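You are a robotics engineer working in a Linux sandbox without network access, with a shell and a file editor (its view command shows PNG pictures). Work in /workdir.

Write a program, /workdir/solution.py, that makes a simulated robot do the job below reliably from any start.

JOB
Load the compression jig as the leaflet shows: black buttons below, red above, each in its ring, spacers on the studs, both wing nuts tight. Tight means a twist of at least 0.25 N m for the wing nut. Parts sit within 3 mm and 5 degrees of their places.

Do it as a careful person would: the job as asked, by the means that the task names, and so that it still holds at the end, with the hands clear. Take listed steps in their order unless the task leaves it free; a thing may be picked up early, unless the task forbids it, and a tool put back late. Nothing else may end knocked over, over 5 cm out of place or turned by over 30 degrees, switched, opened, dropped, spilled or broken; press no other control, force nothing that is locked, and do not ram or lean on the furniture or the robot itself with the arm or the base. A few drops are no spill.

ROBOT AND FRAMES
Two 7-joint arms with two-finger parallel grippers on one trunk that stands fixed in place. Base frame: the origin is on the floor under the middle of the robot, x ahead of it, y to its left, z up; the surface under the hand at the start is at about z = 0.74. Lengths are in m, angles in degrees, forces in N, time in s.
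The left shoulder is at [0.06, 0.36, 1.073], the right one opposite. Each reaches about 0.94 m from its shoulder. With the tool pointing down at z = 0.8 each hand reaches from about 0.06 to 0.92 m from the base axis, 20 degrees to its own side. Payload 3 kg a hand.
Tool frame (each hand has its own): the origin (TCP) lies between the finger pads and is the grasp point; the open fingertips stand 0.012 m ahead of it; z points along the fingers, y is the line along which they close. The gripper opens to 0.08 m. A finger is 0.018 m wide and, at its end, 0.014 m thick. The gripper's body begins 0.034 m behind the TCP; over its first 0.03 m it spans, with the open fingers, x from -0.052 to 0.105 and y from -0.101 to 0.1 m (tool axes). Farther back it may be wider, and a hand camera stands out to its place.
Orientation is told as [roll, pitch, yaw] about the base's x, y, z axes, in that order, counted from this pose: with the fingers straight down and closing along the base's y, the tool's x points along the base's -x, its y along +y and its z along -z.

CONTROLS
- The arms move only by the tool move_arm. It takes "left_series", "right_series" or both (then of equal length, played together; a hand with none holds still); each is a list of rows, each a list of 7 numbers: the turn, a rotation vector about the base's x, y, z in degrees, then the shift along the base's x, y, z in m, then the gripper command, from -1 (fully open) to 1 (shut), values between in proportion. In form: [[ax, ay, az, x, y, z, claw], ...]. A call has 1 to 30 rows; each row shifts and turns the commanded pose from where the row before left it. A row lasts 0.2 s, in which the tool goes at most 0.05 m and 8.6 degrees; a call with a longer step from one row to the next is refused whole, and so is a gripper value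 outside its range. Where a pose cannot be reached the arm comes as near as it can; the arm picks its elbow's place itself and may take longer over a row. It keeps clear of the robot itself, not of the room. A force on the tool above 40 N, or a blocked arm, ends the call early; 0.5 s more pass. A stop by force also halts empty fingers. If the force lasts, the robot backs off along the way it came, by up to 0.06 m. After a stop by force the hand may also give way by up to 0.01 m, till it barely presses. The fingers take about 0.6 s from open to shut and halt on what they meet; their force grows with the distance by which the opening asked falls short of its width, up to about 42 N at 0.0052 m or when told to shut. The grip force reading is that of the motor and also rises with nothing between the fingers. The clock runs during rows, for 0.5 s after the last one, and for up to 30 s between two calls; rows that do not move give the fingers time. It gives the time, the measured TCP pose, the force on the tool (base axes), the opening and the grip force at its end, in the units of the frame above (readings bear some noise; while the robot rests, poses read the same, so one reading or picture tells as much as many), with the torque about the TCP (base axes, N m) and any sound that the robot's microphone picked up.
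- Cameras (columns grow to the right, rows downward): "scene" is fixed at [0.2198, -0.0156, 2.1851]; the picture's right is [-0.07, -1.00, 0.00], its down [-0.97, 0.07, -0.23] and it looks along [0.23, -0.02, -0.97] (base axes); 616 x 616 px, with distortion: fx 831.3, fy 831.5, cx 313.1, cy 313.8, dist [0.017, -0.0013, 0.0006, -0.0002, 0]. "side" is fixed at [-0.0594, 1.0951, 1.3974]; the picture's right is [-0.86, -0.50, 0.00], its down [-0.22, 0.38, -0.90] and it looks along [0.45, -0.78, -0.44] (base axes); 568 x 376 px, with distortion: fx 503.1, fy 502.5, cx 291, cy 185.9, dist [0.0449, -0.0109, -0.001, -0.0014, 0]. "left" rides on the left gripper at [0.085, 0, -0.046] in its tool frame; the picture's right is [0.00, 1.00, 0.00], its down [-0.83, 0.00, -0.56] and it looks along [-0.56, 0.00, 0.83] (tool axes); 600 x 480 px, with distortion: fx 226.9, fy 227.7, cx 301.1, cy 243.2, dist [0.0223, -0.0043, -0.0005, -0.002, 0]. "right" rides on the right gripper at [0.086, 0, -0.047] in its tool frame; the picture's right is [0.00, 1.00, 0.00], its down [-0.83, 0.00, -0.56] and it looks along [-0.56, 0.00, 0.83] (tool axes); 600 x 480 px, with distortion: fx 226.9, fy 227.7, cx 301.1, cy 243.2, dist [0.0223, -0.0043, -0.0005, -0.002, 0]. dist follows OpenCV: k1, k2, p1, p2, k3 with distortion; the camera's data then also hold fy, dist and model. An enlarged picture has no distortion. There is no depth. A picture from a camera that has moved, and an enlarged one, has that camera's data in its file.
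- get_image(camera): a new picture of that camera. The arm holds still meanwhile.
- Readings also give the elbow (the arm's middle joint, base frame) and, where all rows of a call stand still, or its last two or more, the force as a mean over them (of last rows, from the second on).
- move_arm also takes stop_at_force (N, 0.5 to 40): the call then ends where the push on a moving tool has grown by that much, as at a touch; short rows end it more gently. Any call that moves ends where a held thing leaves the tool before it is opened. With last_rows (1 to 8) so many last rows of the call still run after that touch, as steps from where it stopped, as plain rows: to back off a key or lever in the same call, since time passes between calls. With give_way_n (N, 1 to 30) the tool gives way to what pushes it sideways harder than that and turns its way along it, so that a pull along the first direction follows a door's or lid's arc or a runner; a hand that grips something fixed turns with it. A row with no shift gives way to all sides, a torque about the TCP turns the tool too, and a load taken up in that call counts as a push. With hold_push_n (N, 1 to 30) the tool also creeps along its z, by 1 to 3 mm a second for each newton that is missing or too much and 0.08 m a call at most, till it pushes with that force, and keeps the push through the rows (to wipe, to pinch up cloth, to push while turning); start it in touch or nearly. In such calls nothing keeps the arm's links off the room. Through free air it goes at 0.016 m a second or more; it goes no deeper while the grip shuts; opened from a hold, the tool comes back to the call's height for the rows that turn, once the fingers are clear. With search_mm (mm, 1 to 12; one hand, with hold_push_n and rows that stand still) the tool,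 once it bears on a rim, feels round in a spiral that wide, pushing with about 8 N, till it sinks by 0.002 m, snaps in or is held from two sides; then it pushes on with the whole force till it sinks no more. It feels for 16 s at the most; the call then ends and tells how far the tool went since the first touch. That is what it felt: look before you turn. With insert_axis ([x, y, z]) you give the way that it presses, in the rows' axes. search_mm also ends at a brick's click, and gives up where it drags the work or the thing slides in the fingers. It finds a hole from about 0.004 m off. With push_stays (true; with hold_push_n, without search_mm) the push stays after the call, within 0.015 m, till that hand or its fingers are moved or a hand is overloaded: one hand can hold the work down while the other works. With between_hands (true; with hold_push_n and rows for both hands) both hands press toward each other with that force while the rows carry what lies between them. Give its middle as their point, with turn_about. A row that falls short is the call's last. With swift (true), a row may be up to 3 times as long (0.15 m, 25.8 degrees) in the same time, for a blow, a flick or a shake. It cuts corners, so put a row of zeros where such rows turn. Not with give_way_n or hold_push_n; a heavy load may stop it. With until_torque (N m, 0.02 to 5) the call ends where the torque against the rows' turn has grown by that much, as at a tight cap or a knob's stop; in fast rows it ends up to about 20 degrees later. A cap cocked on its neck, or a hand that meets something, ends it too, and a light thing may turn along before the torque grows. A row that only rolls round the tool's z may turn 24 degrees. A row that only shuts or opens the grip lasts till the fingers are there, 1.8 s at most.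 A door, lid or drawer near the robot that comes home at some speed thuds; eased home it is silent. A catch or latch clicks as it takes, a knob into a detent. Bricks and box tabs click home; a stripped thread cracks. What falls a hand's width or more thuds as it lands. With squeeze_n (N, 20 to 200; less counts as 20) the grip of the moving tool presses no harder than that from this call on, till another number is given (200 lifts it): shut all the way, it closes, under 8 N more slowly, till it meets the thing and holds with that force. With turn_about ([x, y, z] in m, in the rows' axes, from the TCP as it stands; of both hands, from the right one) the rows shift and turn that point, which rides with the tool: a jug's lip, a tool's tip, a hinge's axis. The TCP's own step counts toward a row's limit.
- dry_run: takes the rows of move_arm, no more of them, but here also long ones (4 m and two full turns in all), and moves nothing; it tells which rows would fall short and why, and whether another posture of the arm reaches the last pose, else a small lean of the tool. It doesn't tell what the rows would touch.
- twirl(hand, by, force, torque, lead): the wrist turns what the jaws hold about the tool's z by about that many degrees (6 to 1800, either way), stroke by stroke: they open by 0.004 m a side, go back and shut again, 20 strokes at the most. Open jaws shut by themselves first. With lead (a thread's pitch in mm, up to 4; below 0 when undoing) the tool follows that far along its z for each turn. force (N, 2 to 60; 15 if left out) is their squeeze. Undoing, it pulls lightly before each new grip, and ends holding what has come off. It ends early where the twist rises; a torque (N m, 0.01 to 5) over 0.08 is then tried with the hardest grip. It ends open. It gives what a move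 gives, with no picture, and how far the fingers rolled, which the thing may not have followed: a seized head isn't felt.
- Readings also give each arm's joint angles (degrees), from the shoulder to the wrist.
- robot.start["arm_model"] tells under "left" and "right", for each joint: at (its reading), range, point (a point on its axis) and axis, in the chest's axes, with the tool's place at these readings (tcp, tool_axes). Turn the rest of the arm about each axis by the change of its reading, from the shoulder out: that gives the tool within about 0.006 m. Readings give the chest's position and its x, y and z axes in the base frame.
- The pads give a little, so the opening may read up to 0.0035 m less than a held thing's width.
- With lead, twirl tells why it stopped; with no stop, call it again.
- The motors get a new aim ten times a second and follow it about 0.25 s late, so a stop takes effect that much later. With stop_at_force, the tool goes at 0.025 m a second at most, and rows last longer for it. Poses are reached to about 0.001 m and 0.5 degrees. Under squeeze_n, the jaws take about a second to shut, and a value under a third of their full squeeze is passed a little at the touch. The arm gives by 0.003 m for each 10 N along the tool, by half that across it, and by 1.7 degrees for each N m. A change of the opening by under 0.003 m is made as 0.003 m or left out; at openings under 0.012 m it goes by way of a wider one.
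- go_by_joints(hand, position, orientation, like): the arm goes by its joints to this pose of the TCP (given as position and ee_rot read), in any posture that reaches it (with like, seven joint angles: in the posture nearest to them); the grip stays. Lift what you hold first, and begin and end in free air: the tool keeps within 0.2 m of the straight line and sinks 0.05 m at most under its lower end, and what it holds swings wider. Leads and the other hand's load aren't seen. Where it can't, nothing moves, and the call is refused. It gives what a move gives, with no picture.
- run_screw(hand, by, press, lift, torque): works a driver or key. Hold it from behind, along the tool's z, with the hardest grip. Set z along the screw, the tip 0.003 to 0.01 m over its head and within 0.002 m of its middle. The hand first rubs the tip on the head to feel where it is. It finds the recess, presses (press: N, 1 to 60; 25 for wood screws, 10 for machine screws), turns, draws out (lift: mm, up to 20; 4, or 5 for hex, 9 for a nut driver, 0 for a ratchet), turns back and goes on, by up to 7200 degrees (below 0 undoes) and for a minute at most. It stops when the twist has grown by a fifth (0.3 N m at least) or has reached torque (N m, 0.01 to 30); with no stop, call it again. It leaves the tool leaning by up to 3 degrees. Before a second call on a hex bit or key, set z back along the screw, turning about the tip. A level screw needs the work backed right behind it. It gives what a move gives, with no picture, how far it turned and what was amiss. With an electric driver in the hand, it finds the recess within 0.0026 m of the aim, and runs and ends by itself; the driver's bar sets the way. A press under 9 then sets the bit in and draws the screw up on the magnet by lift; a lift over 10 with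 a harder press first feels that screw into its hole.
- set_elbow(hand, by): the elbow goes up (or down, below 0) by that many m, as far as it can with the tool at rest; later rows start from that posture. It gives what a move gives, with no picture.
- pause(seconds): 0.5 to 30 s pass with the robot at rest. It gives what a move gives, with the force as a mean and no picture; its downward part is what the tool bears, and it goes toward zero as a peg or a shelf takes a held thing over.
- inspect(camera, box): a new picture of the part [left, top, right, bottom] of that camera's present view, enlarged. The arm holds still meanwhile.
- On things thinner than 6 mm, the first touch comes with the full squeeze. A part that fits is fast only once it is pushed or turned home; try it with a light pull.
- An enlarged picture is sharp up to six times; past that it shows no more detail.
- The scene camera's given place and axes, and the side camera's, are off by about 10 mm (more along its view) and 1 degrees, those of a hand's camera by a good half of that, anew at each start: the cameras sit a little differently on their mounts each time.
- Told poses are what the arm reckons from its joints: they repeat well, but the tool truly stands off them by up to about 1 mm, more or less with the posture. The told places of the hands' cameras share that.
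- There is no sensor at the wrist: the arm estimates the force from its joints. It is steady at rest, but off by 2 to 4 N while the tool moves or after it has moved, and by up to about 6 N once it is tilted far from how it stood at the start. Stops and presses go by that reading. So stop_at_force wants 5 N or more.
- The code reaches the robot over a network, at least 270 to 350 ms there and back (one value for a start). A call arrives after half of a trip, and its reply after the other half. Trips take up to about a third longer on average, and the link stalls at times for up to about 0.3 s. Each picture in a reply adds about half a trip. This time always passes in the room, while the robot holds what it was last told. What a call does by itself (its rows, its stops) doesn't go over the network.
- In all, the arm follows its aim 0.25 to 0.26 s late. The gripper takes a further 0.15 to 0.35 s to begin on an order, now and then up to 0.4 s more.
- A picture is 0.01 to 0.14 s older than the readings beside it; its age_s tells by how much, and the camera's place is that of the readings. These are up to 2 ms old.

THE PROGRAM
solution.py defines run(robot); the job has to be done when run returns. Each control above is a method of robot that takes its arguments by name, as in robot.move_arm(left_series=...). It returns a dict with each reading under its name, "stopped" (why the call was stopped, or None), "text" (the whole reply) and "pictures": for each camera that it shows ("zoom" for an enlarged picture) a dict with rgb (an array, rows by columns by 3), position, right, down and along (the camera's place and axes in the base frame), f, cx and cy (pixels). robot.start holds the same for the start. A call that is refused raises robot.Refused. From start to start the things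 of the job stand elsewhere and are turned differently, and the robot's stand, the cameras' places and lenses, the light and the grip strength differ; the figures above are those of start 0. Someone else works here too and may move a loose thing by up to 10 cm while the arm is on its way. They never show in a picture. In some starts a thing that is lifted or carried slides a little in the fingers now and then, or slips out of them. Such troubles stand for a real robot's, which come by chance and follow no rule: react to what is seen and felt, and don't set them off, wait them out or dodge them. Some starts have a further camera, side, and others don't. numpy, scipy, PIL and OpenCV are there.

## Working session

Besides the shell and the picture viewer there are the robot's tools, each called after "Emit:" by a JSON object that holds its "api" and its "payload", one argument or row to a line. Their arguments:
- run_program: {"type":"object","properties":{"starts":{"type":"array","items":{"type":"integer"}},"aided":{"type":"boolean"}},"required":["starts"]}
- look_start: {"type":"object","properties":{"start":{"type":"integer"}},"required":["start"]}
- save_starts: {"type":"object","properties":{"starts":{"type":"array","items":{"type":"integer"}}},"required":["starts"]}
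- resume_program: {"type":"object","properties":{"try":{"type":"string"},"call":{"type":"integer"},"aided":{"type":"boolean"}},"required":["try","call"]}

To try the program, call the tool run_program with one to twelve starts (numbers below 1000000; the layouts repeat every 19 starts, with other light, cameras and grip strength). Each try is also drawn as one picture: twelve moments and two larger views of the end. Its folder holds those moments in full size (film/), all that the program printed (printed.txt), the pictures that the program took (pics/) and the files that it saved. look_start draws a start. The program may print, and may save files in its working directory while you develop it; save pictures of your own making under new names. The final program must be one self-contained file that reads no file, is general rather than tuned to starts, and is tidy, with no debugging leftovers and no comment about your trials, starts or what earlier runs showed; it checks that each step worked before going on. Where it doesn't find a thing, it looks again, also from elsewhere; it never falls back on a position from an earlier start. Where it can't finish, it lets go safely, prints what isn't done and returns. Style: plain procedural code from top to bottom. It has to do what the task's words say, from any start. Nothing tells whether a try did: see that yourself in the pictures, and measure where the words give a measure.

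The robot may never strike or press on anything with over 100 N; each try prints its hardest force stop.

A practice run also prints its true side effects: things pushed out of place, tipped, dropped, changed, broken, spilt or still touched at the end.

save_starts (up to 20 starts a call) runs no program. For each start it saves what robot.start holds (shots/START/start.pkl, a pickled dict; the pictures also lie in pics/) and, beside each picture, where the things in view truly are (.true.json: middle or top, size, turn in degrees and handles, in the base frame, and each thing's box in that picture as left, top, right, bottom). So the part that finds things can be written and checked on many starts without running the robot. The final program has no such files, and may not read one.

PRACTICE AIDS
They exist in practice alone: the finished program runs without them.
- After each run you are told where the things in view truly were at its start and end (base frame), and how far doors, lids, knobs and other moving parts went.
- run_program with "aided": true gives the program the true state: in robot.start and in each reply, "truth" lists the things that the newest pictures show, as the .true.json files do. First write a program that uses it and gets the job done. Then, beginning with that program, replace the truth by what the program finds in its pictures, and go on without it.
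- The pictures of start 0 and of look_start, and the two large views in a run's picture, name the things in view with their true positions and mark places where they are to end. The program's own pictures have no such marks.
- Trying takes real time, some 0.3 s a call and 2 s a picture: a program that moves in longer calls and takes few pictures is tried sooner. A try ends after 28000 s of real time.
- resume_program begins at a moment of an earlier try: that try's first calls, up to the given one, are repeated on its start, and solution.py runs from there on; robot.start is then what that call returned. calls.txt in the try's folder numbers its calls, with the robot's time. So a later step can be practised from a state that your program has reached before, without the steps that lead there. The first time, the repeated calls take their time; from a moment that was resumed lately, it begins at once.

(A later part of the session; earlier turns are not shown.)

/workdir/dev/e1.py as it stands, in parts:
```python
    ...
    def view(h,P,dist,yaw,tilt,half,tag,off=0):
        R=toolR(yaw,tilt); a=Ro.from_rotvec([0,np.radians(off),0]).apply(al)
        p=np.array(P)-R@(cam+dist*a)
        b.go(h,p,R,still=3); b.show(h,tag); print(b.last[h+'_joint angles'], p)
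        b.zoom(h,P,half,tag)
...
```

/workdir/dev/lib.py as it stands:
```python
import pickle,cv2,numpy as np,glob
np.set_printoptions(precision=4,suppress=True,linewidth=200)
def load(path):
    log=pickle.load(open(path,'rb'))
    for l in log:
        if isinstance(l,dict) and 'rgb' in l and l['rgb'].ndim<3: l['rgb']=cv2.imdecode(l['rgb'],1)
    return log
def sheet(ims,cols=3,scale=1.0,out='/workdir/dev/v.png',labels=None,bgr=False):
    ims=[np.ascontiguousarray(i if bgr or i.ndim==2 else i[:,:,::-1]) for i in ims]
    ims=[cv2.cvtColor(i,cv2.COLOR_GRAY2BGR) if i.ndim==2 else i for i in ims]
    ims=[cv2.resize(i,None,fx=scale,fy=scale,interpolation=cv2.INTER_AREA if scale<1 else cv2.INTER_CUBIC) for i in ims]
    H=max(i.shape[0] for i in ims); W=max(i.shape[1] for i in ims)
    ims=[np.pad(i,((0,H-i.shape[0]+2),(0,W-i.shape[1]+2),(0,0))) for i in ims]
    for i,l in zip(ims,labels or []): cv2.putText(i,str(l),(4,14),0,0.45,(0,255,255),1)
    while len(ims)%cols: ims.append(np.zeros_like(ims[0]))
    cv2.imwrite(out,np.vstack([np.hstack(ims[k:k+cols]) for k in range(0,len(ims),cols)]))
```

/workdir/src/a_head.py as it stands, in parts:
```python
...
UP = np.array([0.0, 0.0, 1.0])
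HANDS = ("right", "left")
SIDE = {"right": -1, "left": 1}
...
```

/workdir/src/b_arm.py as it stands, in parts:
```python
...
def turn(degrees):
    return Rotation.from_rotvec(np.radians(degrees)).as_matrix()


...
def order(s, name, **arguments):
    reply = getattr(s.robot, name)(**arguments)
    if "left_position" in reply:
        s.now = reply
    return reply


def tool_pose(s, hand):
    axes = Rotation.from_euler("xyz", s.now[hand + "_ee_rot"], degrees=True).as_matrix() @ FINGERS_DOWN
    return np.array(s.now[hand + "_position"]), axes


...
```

View /workdir/dev/v.png

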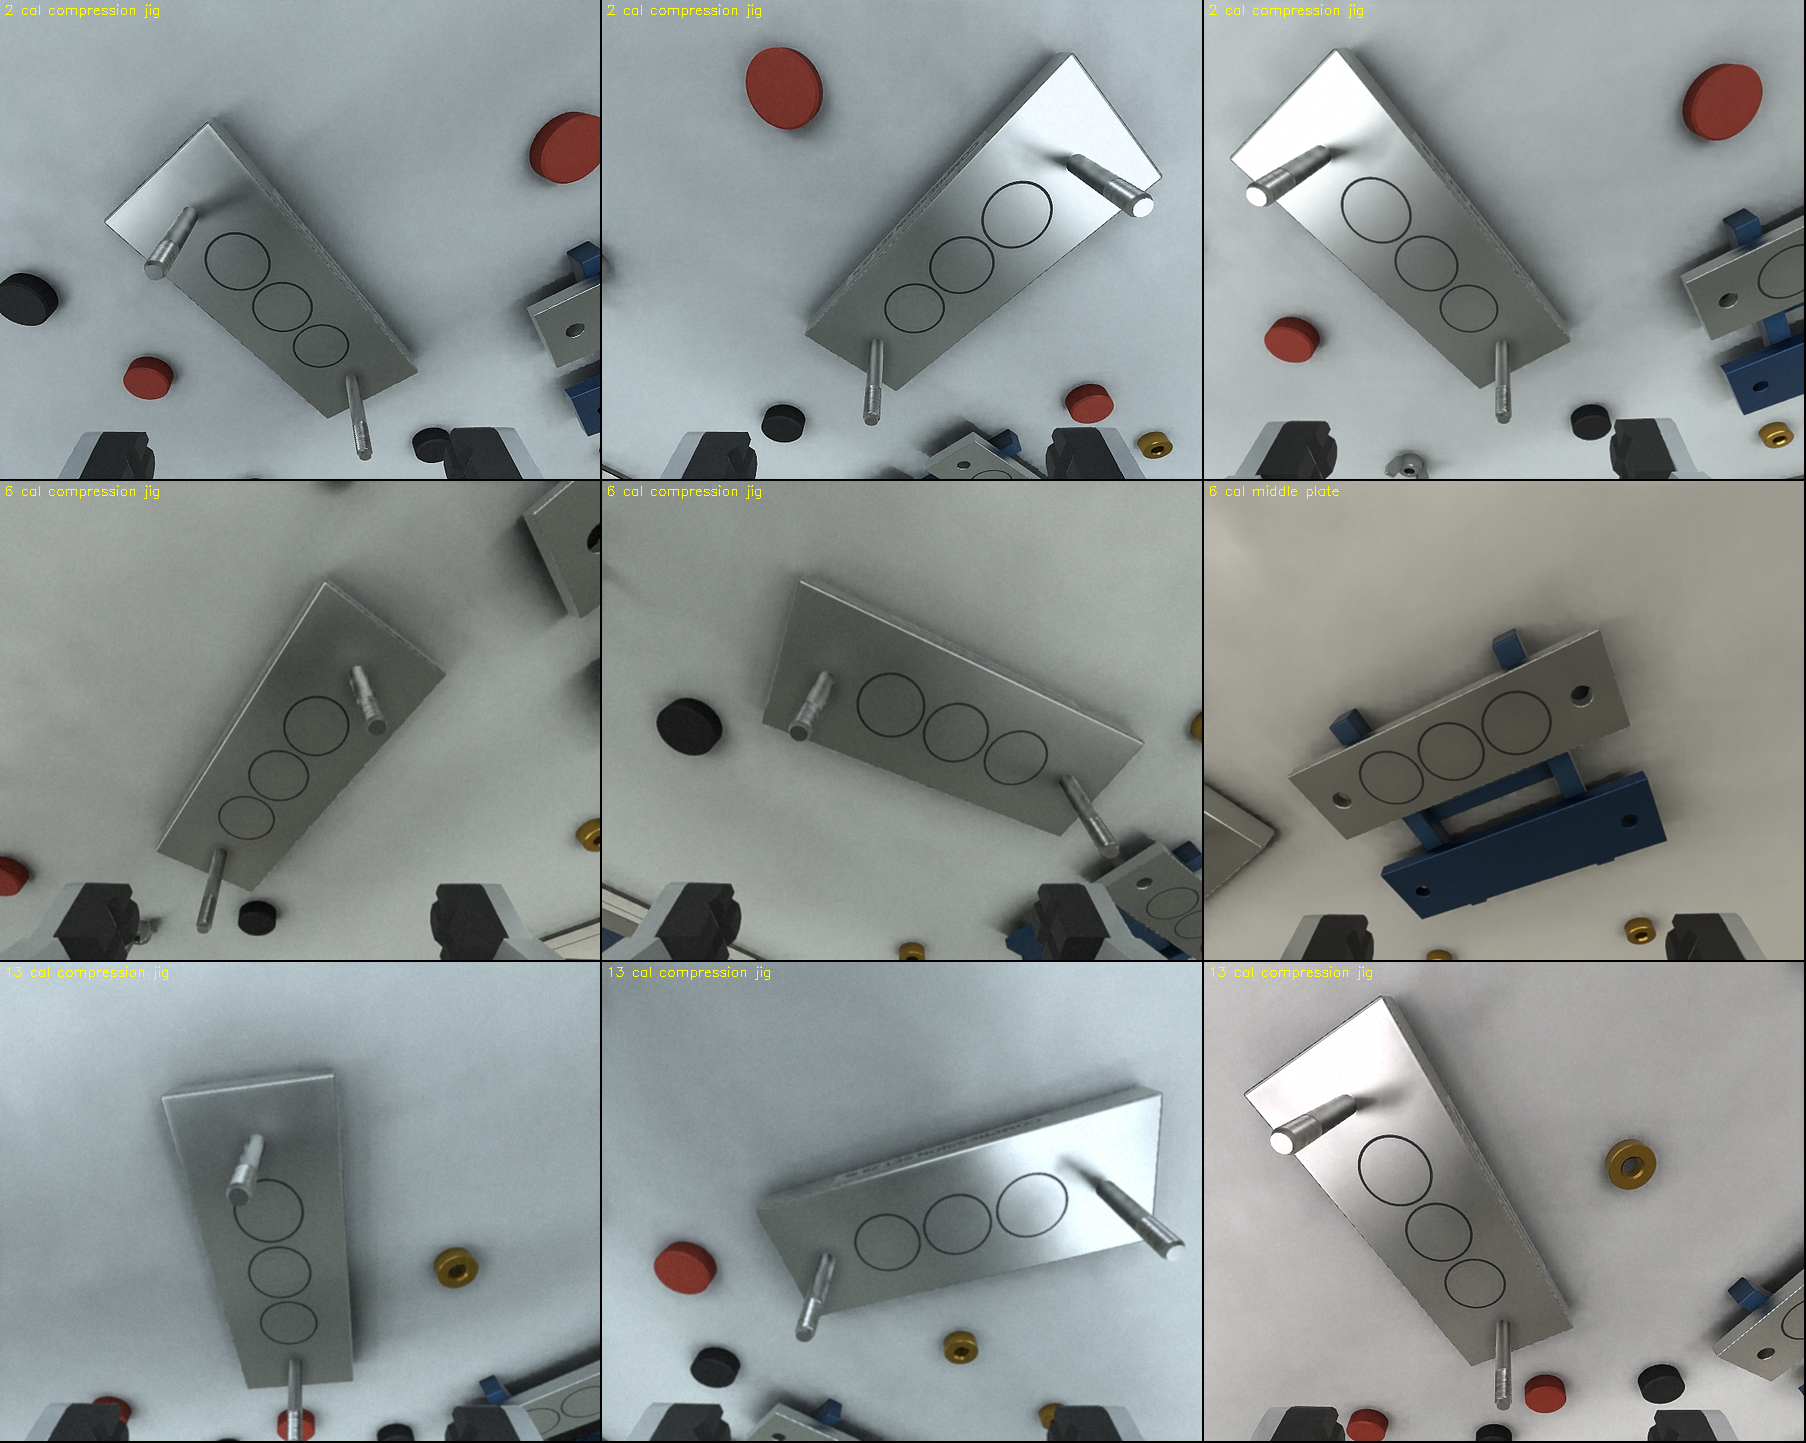

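View /workdir/dev/v1.png

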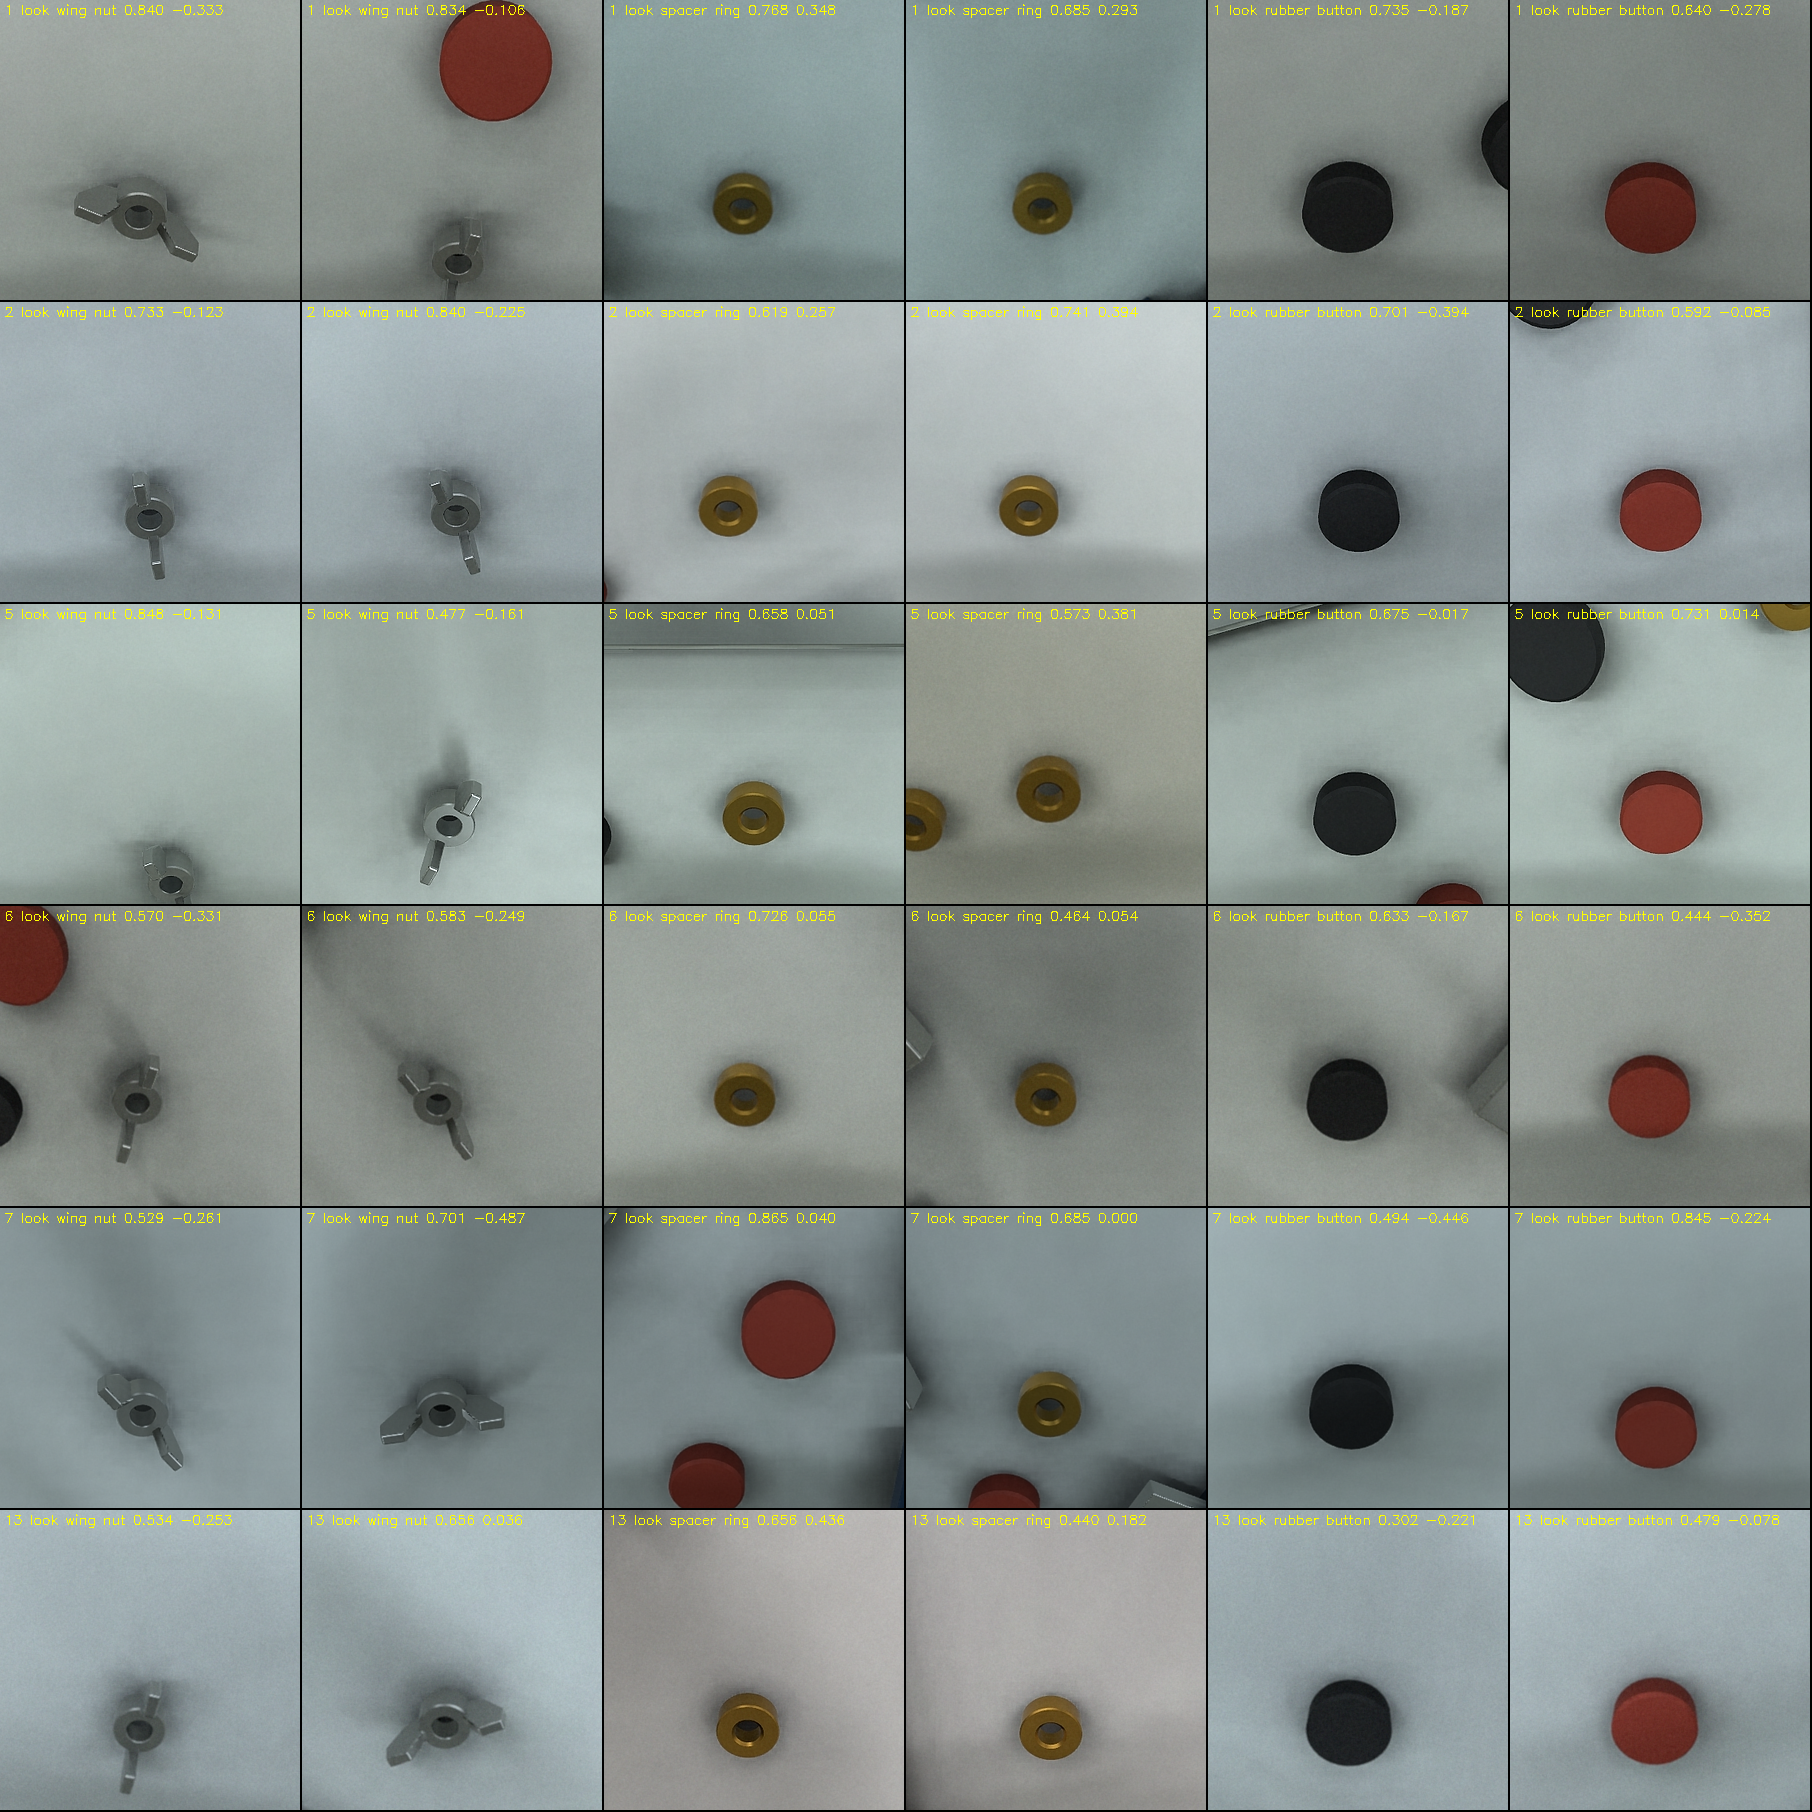

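```bash
cd /workdir; cat > src/c_shapes.py <<'E'


# ---------------------------------------------------------------- shapes
# A shape has edges (rows of point, direction and a flag for painted lines), rods (upright
# cylinders, whose outline depends on the viewpoint) and solids (convex sets of planes).
# A pose is the middle of a thing's underside and the matrix of its axes.

def straight(a, b, spacing=0.003):
    count = int(np.linalg.norm(b - a) / spacing) + 1
    points = a + np.outer((np.arange(count) + 0.5) / count, b - a)
    return np.c_[points, np.tile((b - a) / np.linalg.norm(b - a), (count, 1)), np.zeros(count)]


def circle(x, z, radius, painted=False, count=32):
    angle = np.arange(count) * 2 * np.pi / count
    cos, sin, one = np.cos(angle), np.sin(angle), np.ones(count)
    return np.c_[x + radius * cos, radius * sin, z * one, -sin, cos, 0 * one, painted * one]


def marks(*edges):
    return SimpleNamespace(edges=list(edges), rods=[], solids=[])


def convex(points):
    return np.unique(ConvexHull(points).equations.round(7), axis=0)


def cylinder(x, radius, low, high):
    rims = [circle(x, low, radius), circle(x, high, radius)]
    return SimpleNamespace(edges=rims, rods=[(x, radius, low, high)], solids=[convex(np.vstack(rims)[::2, :3])])


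def prism(corners, depth):
    near = np.array(corners, float)
    far = near + depth
    sides = [*zip(near, np.roll(near, 1, 0)), *zip(far, np.roll(far, 1, 0)), *zip(near, far)]
    return SimpleNamespace(edges=[straight(a, b) for a, b in sides], rods=[], solids=[convex(np.vstack([near, far]))])


def slab(length, width, low, high):
    return prism([(x * length / 2, y * width / 2, low) for x, y in ((1, 1), (1, -1), (-1, -1), (-1, 1))], UP * (high - low))


def joined(*pieces):
    return SimpleNamespace(edges=np.vstack([e for p in pieces for e in p.edges]),
                           rods=[r for p in pieces for r in p.rods], solids=[c for p in pieces for c in p.solids])


def rings(z):
    return marks(*[circle(x, z, 0.01582, painted=True) for x in RINGS])


def wing(side):
    corners = ((0.007, 0.002), (0.012, 0.0045), (0.021, 0.0145), (0.020, 0.021), (0.0115, 0.021), (0.007, 0.0115))
    return prism([(side * x, -0.0018, z) for x, z in corners], np.array([0, 0.0036, 0]))


STUDS = (-0.0665, 0.0665)
RINGS = (0.0, -0.035, 0.035)
BASE_TOP, STUD_TOP = 0.018, 0.073
HEIGHT = {"spacer": 0.0094, "black": 0.0125, "red": 0.0125, "middle": 0.008, "top": 0.008, "nut": 0.021}
WIDTH = {"spacer": 0.022, "black": 0.029, "red": 0.029, "middle": 0.048, "top": 0.048, "nut": 0.018}
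PLATE = [slab(0.166, 0.048, 0, 0.008), marks(*[circle(x, 0.008, 0.005, count=20) for x in STUDS])]
SHAPES = {
    "jig": joined(slab(0.18, 0.07, 0.002, BASE_TOP), rings(BASE_TOP), *[cylinder(x, 0.004, BASE_TOP, 0.071) for x in STUDS],
                  *[cylinder(x, 0.003, 0.071, STUD_TOP) for x in STUDS]),
    "spacer": joined(cylinder(0, 0.011, 0, 0.0094), marks(circle(0, 0.0094, 0.005), circle(0, 0, 0.005))),
    "black": joined(cylinder(0, 0.0145, 0, 0.0125)),
    "red": joined(cylinder(0, 0.0145, 0, 0.0125)),
    "middle": joined(*PLATE, rings(0.008)),
    "top": joined(*PLATE),
    "nut": joined(cylinder(0, 0.009, 0, 0.0115), wing(1), wing(-1), marks(circle(0, 0.0115, 0.0042), circle(0, 0, 0.0042))),
}


def upright(x, y, z, yaw=0.0):
    return np.array([x, y, z]), turn([0, 0, yaw])


def spot(pose, local):
    return pose[0] + np.asarray(local) @ pose[1].T


def nudged(pose, change):
    """The pose shifted and turned along its own axes."""
    return spot(pose, change[:3]), pose[1] @ turn(change[3:])


def lean(pose):
    return np.degrees(np.arccos(np.clip(pose[1][2, 2], -1, 1)))


def placed_solids(solids, pose):
    return [np.c_[c[:, :3] @ pose[1].T, c[:, 3] - c[:, :3] @ pose[1].T @ pose[0]] for c in solids]


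def hand_boxes(opening):
    """The fingers, palm, camera and wrist as boxes (lowest and highest corner) in the tool's frame."""
    half = opening / 2
    boxes = [((-0.021, -0.102, -0.065), (0.021, 0.102, -0.034)), ((-0.032, -0.102, -0.105), (0.032, 0.102, -0.055)),
             ((-0.053, -0.04, -0.1), (-0.02, 0.04, -0.044)), ((0.02, -0.014, -0.1), (0.108, 0.014, -0.0485)),
             ((-0.055, -0.055, -0.25), (0.055, 0.055, -0.1))]
    for reach, thick, low, high in ((0.009, 0.014, -0.007, 0.012), (0.011, 0.027, -0.034, -0.007)):
        boxes += [((-reach, half, low), (reach, half + thick, high)), ((-reach, -half - thick, low), (reach, -half, high))]
    return np.array(boxes)


def box_solid(low, high):
    return np.c_[np.vstack([np.eye(3), -np.eye(3)]), np.r_[-high, low]]


def unhidden(points, eye, solids, skin=0.0003):
    """Which points have a free line of sight to the eye."""
    free = np.ones(len(points), bool)
    for planes in solids:
        outside = points @ planes[:, :3].T + planes[:, 3] + skin
        rate = (eye - points) @ planes[:, :3].T + 1e-12
        crossing = -outside / rate
        enter = np.where(rate < 0, crossing, 0).max(1, initial=0)
        leave = np.where(rate > 0, crossing, 1).min(1, initial=1)
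        free &= enter >= leave
    return free
E
cat > src/d_fit.py <<'E'


# ---------------------------------------------------------------- pictures and edge fitting

def as_view(s, hand, picture):
    """A picture with its corrected camera, the tool's pose and the hand's own parts that block it."""
    left, _, right = np.linalg.svd(np.array([picture["right"], picture["down"], picture["along"]]).T)
    told = np.array(picture["position"]), left @ right
    axes = told[1] @ s.told_mount[hand][1].T
    tool = told[0] - axes @ s.told_mount[hand][0], axes
    boxes = hand_boxes(s.now[hand + "_width"])
    screens = [box_solid(low - 0.001, high + 0.001) for low, high in boxes[[0, 5, 6, 7, 8]]]
    return SimpleNamespace(
        hand=hand, rgb=picture["rgb"].astype(np.float32), told=told, camera=nudged(told, s.mount_error[hand]), tool=tool,
        focal=np.array([picture["f"], picture.get("fy", picture["f"])]), centre=np.array([picture["cx"], picture["cy"]]),
        dist=picture.get("dist", np.zeros(5)), screens=placed_solids(screens, tool), strength=None)


def project(view, points, camera=None):
    """The pixels of points; those far out of the field of view get pixels outside the picture."""
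    eye, axes = camera or view.camera
    local = (points - eye) @ axes
    depth = np.maximum(local[..., 2], 1e-4)
    x, y = np.clip(local[..., 0] / depth, -1.7, 1.7), np.clip(local[..., 1] / depth, -1.7, 1.7)
    k1, k2, p1, p2 = view.dist[:4]
    r2 = x * x + y * y
    gain = 1 + k1 * r2 + k2 * r2 * r2 + 2 * p1 * y + 2 * p2 * x
    return np.stack([x * gain + p2 * r2, y * gain + p1 * r2], -1) * view.focal + view.centre


def in_picture(view, pixels, border=4):
    return ((pixels > border) & (pixels < np.array(view.rgb.shape[1::-1]) - 1 - border)).all(-1)


def sample(image, pixels):
    pixels = pixels.astype(np.float32)
    return cv2.remap(image, pixels[..., 0], pixels[..., 1], cv2.INTER_LINEAR, borderMode=cv2.BORDER_REPLICATE)


def seen_edges(view, kind, pose, screens):
    """The edge points of a thing that show in the view: in its own frame, with their normals in the picture."""
    shape, edges = SHAPES[kind], [SHAPES[kind].edges]
    eye = (view.camera[0] - pose[0]) @ pose[1]
    for x, radius, low, high in shape.rods:
        away = np.hypot(eye[0] - x, eye[1])
        for side in (-1, 1) if away > radius else ():
            angle = np.arctan2(eye[1], eye[0] - x) + side * np.arccos(radius / away)
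            foot = np.array([x + radius * np.cos(angle), radius * np.sin(angle), low])
            edges.append(straight(foot, foot + UP * (high - low), 0.002))
    edges = np.vstack(edges)
    edges = edges[unhidden(edges[:, :3], eye, shape.solids)]
    points = spot(pose, edges[:, :3])
    pixels = project(view, points)
    along = project(view, spot(pose, edges[:, :3] + 1e-4 * edges[:, 3:6])) - pixels
    normals = along[:, ::-1] * [1, -1] / (np.linalg.norm(along, axis=1, keepdims=True) + 1e-12)
    keep = in_picture(view, pixels) & unhidden(points, view.camera[0], view.screens + screens)
    return edges[keep, :3], normals[keep], edges[keep, 6] > 0


def edge_strength(view):
    """Maps from 0 to 1 for eight directions of steps in colour, then for eight of dark lines."""
    if view.strength is None:
        smooth = cv2.GaussianBlur(view.rgb, (0, 0), 1.0)
        grey = smooth.mean(2)
        level = cv2.GaussianBlur(grey, (0, 0), 3) + 20
        gx, gy = (cv2.Sobel(smooth, cv2.CV_32F, *d, scale=1 / 8) for d in ((1, 0), (0, 1)))
        xx, xy, yy = (gx * gx).mean(2), (gx * gy).mean(2), (gy * gy).mean(2)
        hxx, hxy, hyy = (cv2.Sobel(grey, cv2.CV_32F, *d, scale=1 / 4) for d in ((2, 0), (1, 1), (0, 2)))
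        steps, lines = [], []
        for angle in np.arange(8) * np.pi / 8:
            cc, cs, ss = (np.float32(v) for v in (np.cos(angle) ** 2, np.sin(2 * angle), np.sin(angle) ** 2))
            across = np.maximum(cc * xx + cs * xy + ss * yy, 0)
            steps.append(np.sqrt(across) - np.sqrt(np.maximum(xx + yy - across, 0)))
            across = cc * hxx + cs * hxy + ss * hyy
            lines.append(2 * (across - np.abs(hxx + hyy - across)))
        contrast = np.maximum(np.array(steps + lines), 0) / level
        view.strength = contrast ** 2 / (contrast ** 2 + 0.02 ** 2)
    return view.strength


def pixel_size(view, point):
    return (point - view.camera[0]) @ view.camera[1][:, 2] / view.focal[0]


def rough_fits(view, kind, poses, screens, span, step):
    """Tries each pose at level shifts of up to span; gives the shifted poses, best first."""
    size = 2 * int(0.4 * step / pixel_size(view, poses[0][0]) + 0.5) + 1
    maps = np.array([cv2.blur(cv2.dilate(m, np.ones((size, size))), (3, 3)) for m in edge_strength(view)])
    ticks = np.arange(-round(span / step), round(span / step) + 1) * step
    shifts = np.array(list(product(ticks, ticks, [0.0])))
    found = []
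    for pose in poses:
        points, normals, painted = seen_edges(view, kind, pose, screens)
        if len(points) > 12:
            layer = np.round(np.arctan2(normals[:, 1], normals[:, 0]) * 8 / np.pi).astype(int) % 8 + 8 * painted
            pixels = project(view, spot(pose, points) + shifts[:, None])
            u, v = np.clip(np.round(pixels).astype(int), 0, np.array(maps.shape[:0:-1]) - 1).transpose(2, 0, 1)
            scores = (maps[layer, v, u] * in_picture(view, pixels)).sum(1) / (len(points) + 10)
            found.append((scores.max(), (pose[0] + shifts[scores.argmax()], pose[1])))
    return [pose for _, pose in sorted(found, key=lambda f: -f[0])]


def nearest_edges(view, pixels, normals, painted, reach, line_width):
    """For each pixel the offset along its normal to the best edge within reach, and that edge's contrast."""
    gap = int(np.clip(round(2 * line_width), 3, 10))
    ticks = np.arange(-2 * reach - gap, 2 * reach + gap + 1) / 2
    middle = pixels[:, None] + ticks[None, :, None] * normals[:, None]
    along = normals[:, None, ::-1] * [1, -1]
    profile = sum(sample(view.rgb, middle + k * along) for k in (-1.5, 0, 1.5)) / 3
    profile = np.stack([cv2.GaussianBlur(np.ascontiguousarray(profile[..., c]), (7, 1), 1.3) for c in range(3)], -1)
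    grey = profile.mean(2)
    step = np.sqrt(((np.roll(profile, -1, 1) - np.roll(profile, 1, 1)) ** 2).mean(2))
    line = (np.roll(grey, gap, 1) + np.roll(grey, -gap, 1)) / 2 - grey
    contrast = np.where(painted[:, None], line / 2, step)[:, gap:-gap] / (grey.mean(1, keepdims=True) + 20)
    ticks = ticks[gap:-gap]
    peaks = (contrast[:, 1:-1] >= contrast[:, :-2]) & (contrast[:, 1:-1] > contrast[:, 2:])
    merit = peaks * np.minimum(contrast[:, 1:-1], 0.04 + contrast[:, 1:-1] / 4) * np.exp(-(ticks[1:-1] / reach) ** 2)
    best, rows = merit.argmax(1) + 1, np.arange(len(pixels))
    before, top, after = (contrast[rows, best + k] for k in (-1, 0, 1))
    offset = ticks[best] + np.clip(0.25 * (before - after) / np.minimum(before - 2 * top + after, -1e-9), -0.25, 0.25)
    return offset, top * (merit.max(1) > 0)


def fine_fit(view, kind, start, screens, slack):
    """Moves a pose onto the picture's edges; slack is how far it may be off along and about its own axes.
    Gives the pose and the share of the shape's edges that the picture confirms."""
    change, slack = np.zeros(6), np.asarray(slack)
    for reach in (6, 4, 3, 2, 2):
        pose = nudged(start, change)
        points, normals, painted = seen_edges(view, kind, pose, screens)
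        if len(points) < 12:
            return start, 0.0
        pixels, size = project(view, spot(pose, points)), pixel_size(view, pose[0])
        offset, contrast = nearest_edges(view, pixels, normals, painted, reach, 0.0012 / size)
        trust = np.clip(contrast / 0.012 - 0.5, 0, 1)
        slopes = np.array([((project(view, spot(nudged(start, change + d), points)) - pixels) * normals).sum(1)
                           for d in np.diag(slack * 1e-3)]).T * 1e3
        move_by, scale = np.zeros(6), max(0.6, 0.00025 / size)
        for spread in (reach / 2, reach / 3, scale, scale):
            weight = trust * (1 + 2 * painted) / (1 + ((offset - slopes @ move_by) / max(spread, scale)) ** 2)
            weighted = slopes.T * weight / (4 * scale) ** 2
            move_by = np.linalg.solve(weighted @ slopes + np.eye(6), weighted @ offset - change / slack)
        change += move_by * slack
    agreed = trust * (np.abs(offset - slopes @ move_by) < 1.7 * scale)
    return nudged(start, change), agreed.sum() / (len(points) + 5)


def fit(view, kind, poses, screens, slack, span=0.006, step=0.0015):
    """The best fit near any of the poses, and how well it is confirmed."""
    starts = rough_fits(view, kind, poses, screens, span, step)[:3]
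    return max((fine_fit(view, kind, start, screens, slack) for start in starts), key=lambda f: f[1], default=(poses[0], 0.0))
E
cat > dev/env.py <<'E'
import sys,glob; sys.path.insert(0,'/workdir/dev')
from lib import *
for f in sorted(glob.glob('/workdir/src/[a-y]_*.py')): exec(compile(open(f).read(),f,'exec'))
KIND={'compression jig':'jig','spacer ring':'spacer','rubber button':'black','middle plate':'middle','top plate':'top','wing nut':'nut'}
def state(start):
    st=pickle.load(open(f'/workdir/shots/{start%19}/start.pkl','rb'))
    s=SimpleNamespace(now=st,told_mount={},mount_error={h:np.zeros(6) for h in HANDS},shoulder={h:np.array([0.06,0.36*SIDE[h],1.073]) for h in HANDS})
    for h in HANDS:
        p,R=tool_pose(s,h); c=st['pictures'][h]; A=np.array([c['right'],c['down'],c['along']]).T; U,_,V=np.linalg.svd(A)
        s.told_mount[h]=((c['position']-p)@R,R.T@U@V)
    return s
def view_of(s,l):
    s.now=l['read']; return as_view(s,l['hand'],l)
def true_pose(t):
    return upright(t['centre'][0],t['centre'][1],t['foot_top_z'][0],t['yaw'])
def draw(view,kind,pose,screens=[],scale=2,crop=None,im=None):
    pts,n,pa=seen_edges(view,kind,pose,screens); uv=project(view,spot(pose,pts))
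    if im is None: im=cv2.resize(np.clip(view.rgb*170/np.percentile(view.rgb,80),0,255).astype('u1'),None,fx=scale,fy=scale,interpolation=cv2.INTER_CUBIC)
    for q in uv: cv2.circle(im,tuple(int(x) for x in np.round((q+0.5)*scale-0.5)),1,(0,255,0),-1)
    if crop:
        c=((project(view,spot(pose,[0,0,0.008]))+0.5)*scale).astype(int); c=np.clip(c,crop,np.array(im.shape[1::-1])-crop)
        im=im[c[1]-crop:c[1]+crop,c[0]-crop:c[0]+crop]
    return im
E
cat > dev/t1.py <<'E'
exec(open('/workdir/dev/env.py').read())
import time
ims=[]
for st in (1,2,5,6,7,13):
    s=state(st); L=load(f'/workdir/runs/013_start{st}/log.pkl')
    for l in L:
        if not l['tag'].startswith('cal'): continue
        t=[t for t in l['truth'] if t['name']==l['tag'][4:]][0]; k=KIND[t['name']]; v=view_of(s,l); P=true_pose(t)
        t0=time.time()
        poses=[nudged(P,[0,0,z,0,0,a]) for a in(-3,0,3) for z in(-0.005,0,0.005)]
        p,q=fit(v,k,poses,[],[0.01,0.01,0.01,2,2,3],span=0.012,step=0.002)
        print(st,l['hand'],k,'q %.2f'%q,(p[0]-P[0])@v.tool[1]*1e3,Rotation.from_matrix(p[1]@P[1].T).as_rotvec(degrees=True)@v.tool[1],'%.2fs'%(time.time()-t0))
        if st in(2,6) : ims.append(draw(v,k,p,scale=1.5))
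sheet([ims[i] for i in (1,9,12,14)],2)
E
python3 dev/t1.py | head -32
```

```text
1 right jig q 0.71 [ 4.8862 -3.9951 -8.2648] [-0.7607 -1.3728  0.1036] 0.26s
1 right jig q 0.56 [ 3.7536 -3.7215 -5.6457] [-0.5675 -0.9299  0.8935] 0.21s
1 right jig q 0.55 [ 6.5056 -4.023  -6.2214] [-0.0476 -0.622   0.3143] 0.21s
1 right jig q 0.77 [ 4.7274 -4.0319 -5.2332] [-0.295  -0.4939  0.6321] 0.21s
1 left jig q 0.73 [-1.8542 -4.9741  6.6382] [ 0.122   0.2362 -0.0227] 0.20s
1 left jig q 0.65 [-3.4742 -4.2984  5.8803] [0.4143 0.0759 0.1474] 0.21s
1 left jig q 0.69 [-4.7272 -5.4122  6.5505] [-0.1645 -0.2121 -0.3556] 0.20s
1 left jig q 0.71 [-4.0877 -6.9704  7.4072] [ 0.728  -0.114   0.5008] 0.20s
2 right jig q 0.83 [-4.2717 -2.3276  4.84  ] [ 0.3993 -0.7705 -0.14  ] 0.23s
2 right jig q 0.77 [-3.5945 -1.541   5.2113] [ 1.1895 -0.7341  0.7644] 0.21s
2 right jig q 0.75 [-4.1892 -1.1481  4.4609] [ 0.3037 -0.5581  0.1332] 0.20s
2 right jig q 0.86 [-4.8571 -2.2981  3.9904] [ 0.9141 -0.7795  0.2635] 0.19s
2 left jig q 0.82 [ -5.3261 -11.5671  10.0191] [0.5915 0.2232 0.6441] 0.20s
2 left jig q 0.74 [ -4.1072 -10.4079   8.8229] [0.832  0.2562 0.6698] 0.20s
2 left jig q 0.75 [-4.8688 -9.9738  9.183 ] [ 0.5053 -0.0478  0.2818] 0.20s
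2 left jig q 0.79 [ -6.6638 -10.7185  10.8247] [1.4823 0.2162 1.1524] 0.21s
5 right jig q 0.74 [-2.5439 -0.2875  2.1148] [-0.1204 -0.4144  0.6135] 0.21s
5 right jig q 0.70 [-3.5946  0.1314  2.0895] [-1.3032 -0.646  -0.276 ] 0.21s
5 right jig q 0.86 [-1.839  -0.4572  1.5359] [-0.345  -0.6826  0.2684] 0.19s
5 right jig q 0.75 [-1.8233 -0.5563  2.4195] [-0.311  -1.206   0.1299] 0.20s
5 left jig q 0.71 [ 8.4649 -3.2689  2.4001] [ 0.136  -0.2242  0.2755] 0.20s
5 left jig q 0.87 [ 9.2228 -3.9092  2.2253] [-0.4718 -0.0689  0.0444] 0.19s
5 left jig q 0.71 [ 9.8215 -3.5718  4.1412] [ 0.2012 -0.5782  0.4727] 0.20s
5 left jig q 0.73 [ 9.7775 -1.706   2.8789] [-0.9559 -0.2577 -0.4184] 0.20s
6 right jig q 0.68 [ 3.6922 -4.1301  7.3771] [ 0.1677 -0.1078  0.2218] 0.21s
6 right jig q 0.72 [ 2.3833 -3.9858  7.0824] [-0.7159 -0.201  -0.3915] 0.21s
6 right jig q 0.84 [ 2.7055 -5.2474  7.0017] [ 0.0783 -0.4342  0.0387] 0.18s
6 right jig q 0.74 [ 4.3572 -5.0677  6.6223] [0.3023 0.0398 0.2555] 0.20s
6 left middle q 0.92 [-2.2447  3.3626  3.2514] [ 0.0539  0.2177 -0.5667] 0.13s
6 left middle q 0.86 [-3.5181  5.5401  3.5633] [-0.601  -0.3863 -0.5075] 0.12s
6 left middle q 0.94 [-5.7187  4.5359  3.1706] [-0.0351 -0.2953 -0.5366] 0.13s
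6 left middle q 0.90 [-5.5072  2.6819  2.9268] [-0.0303 -0.3312 -0.5224] 0.14s
```

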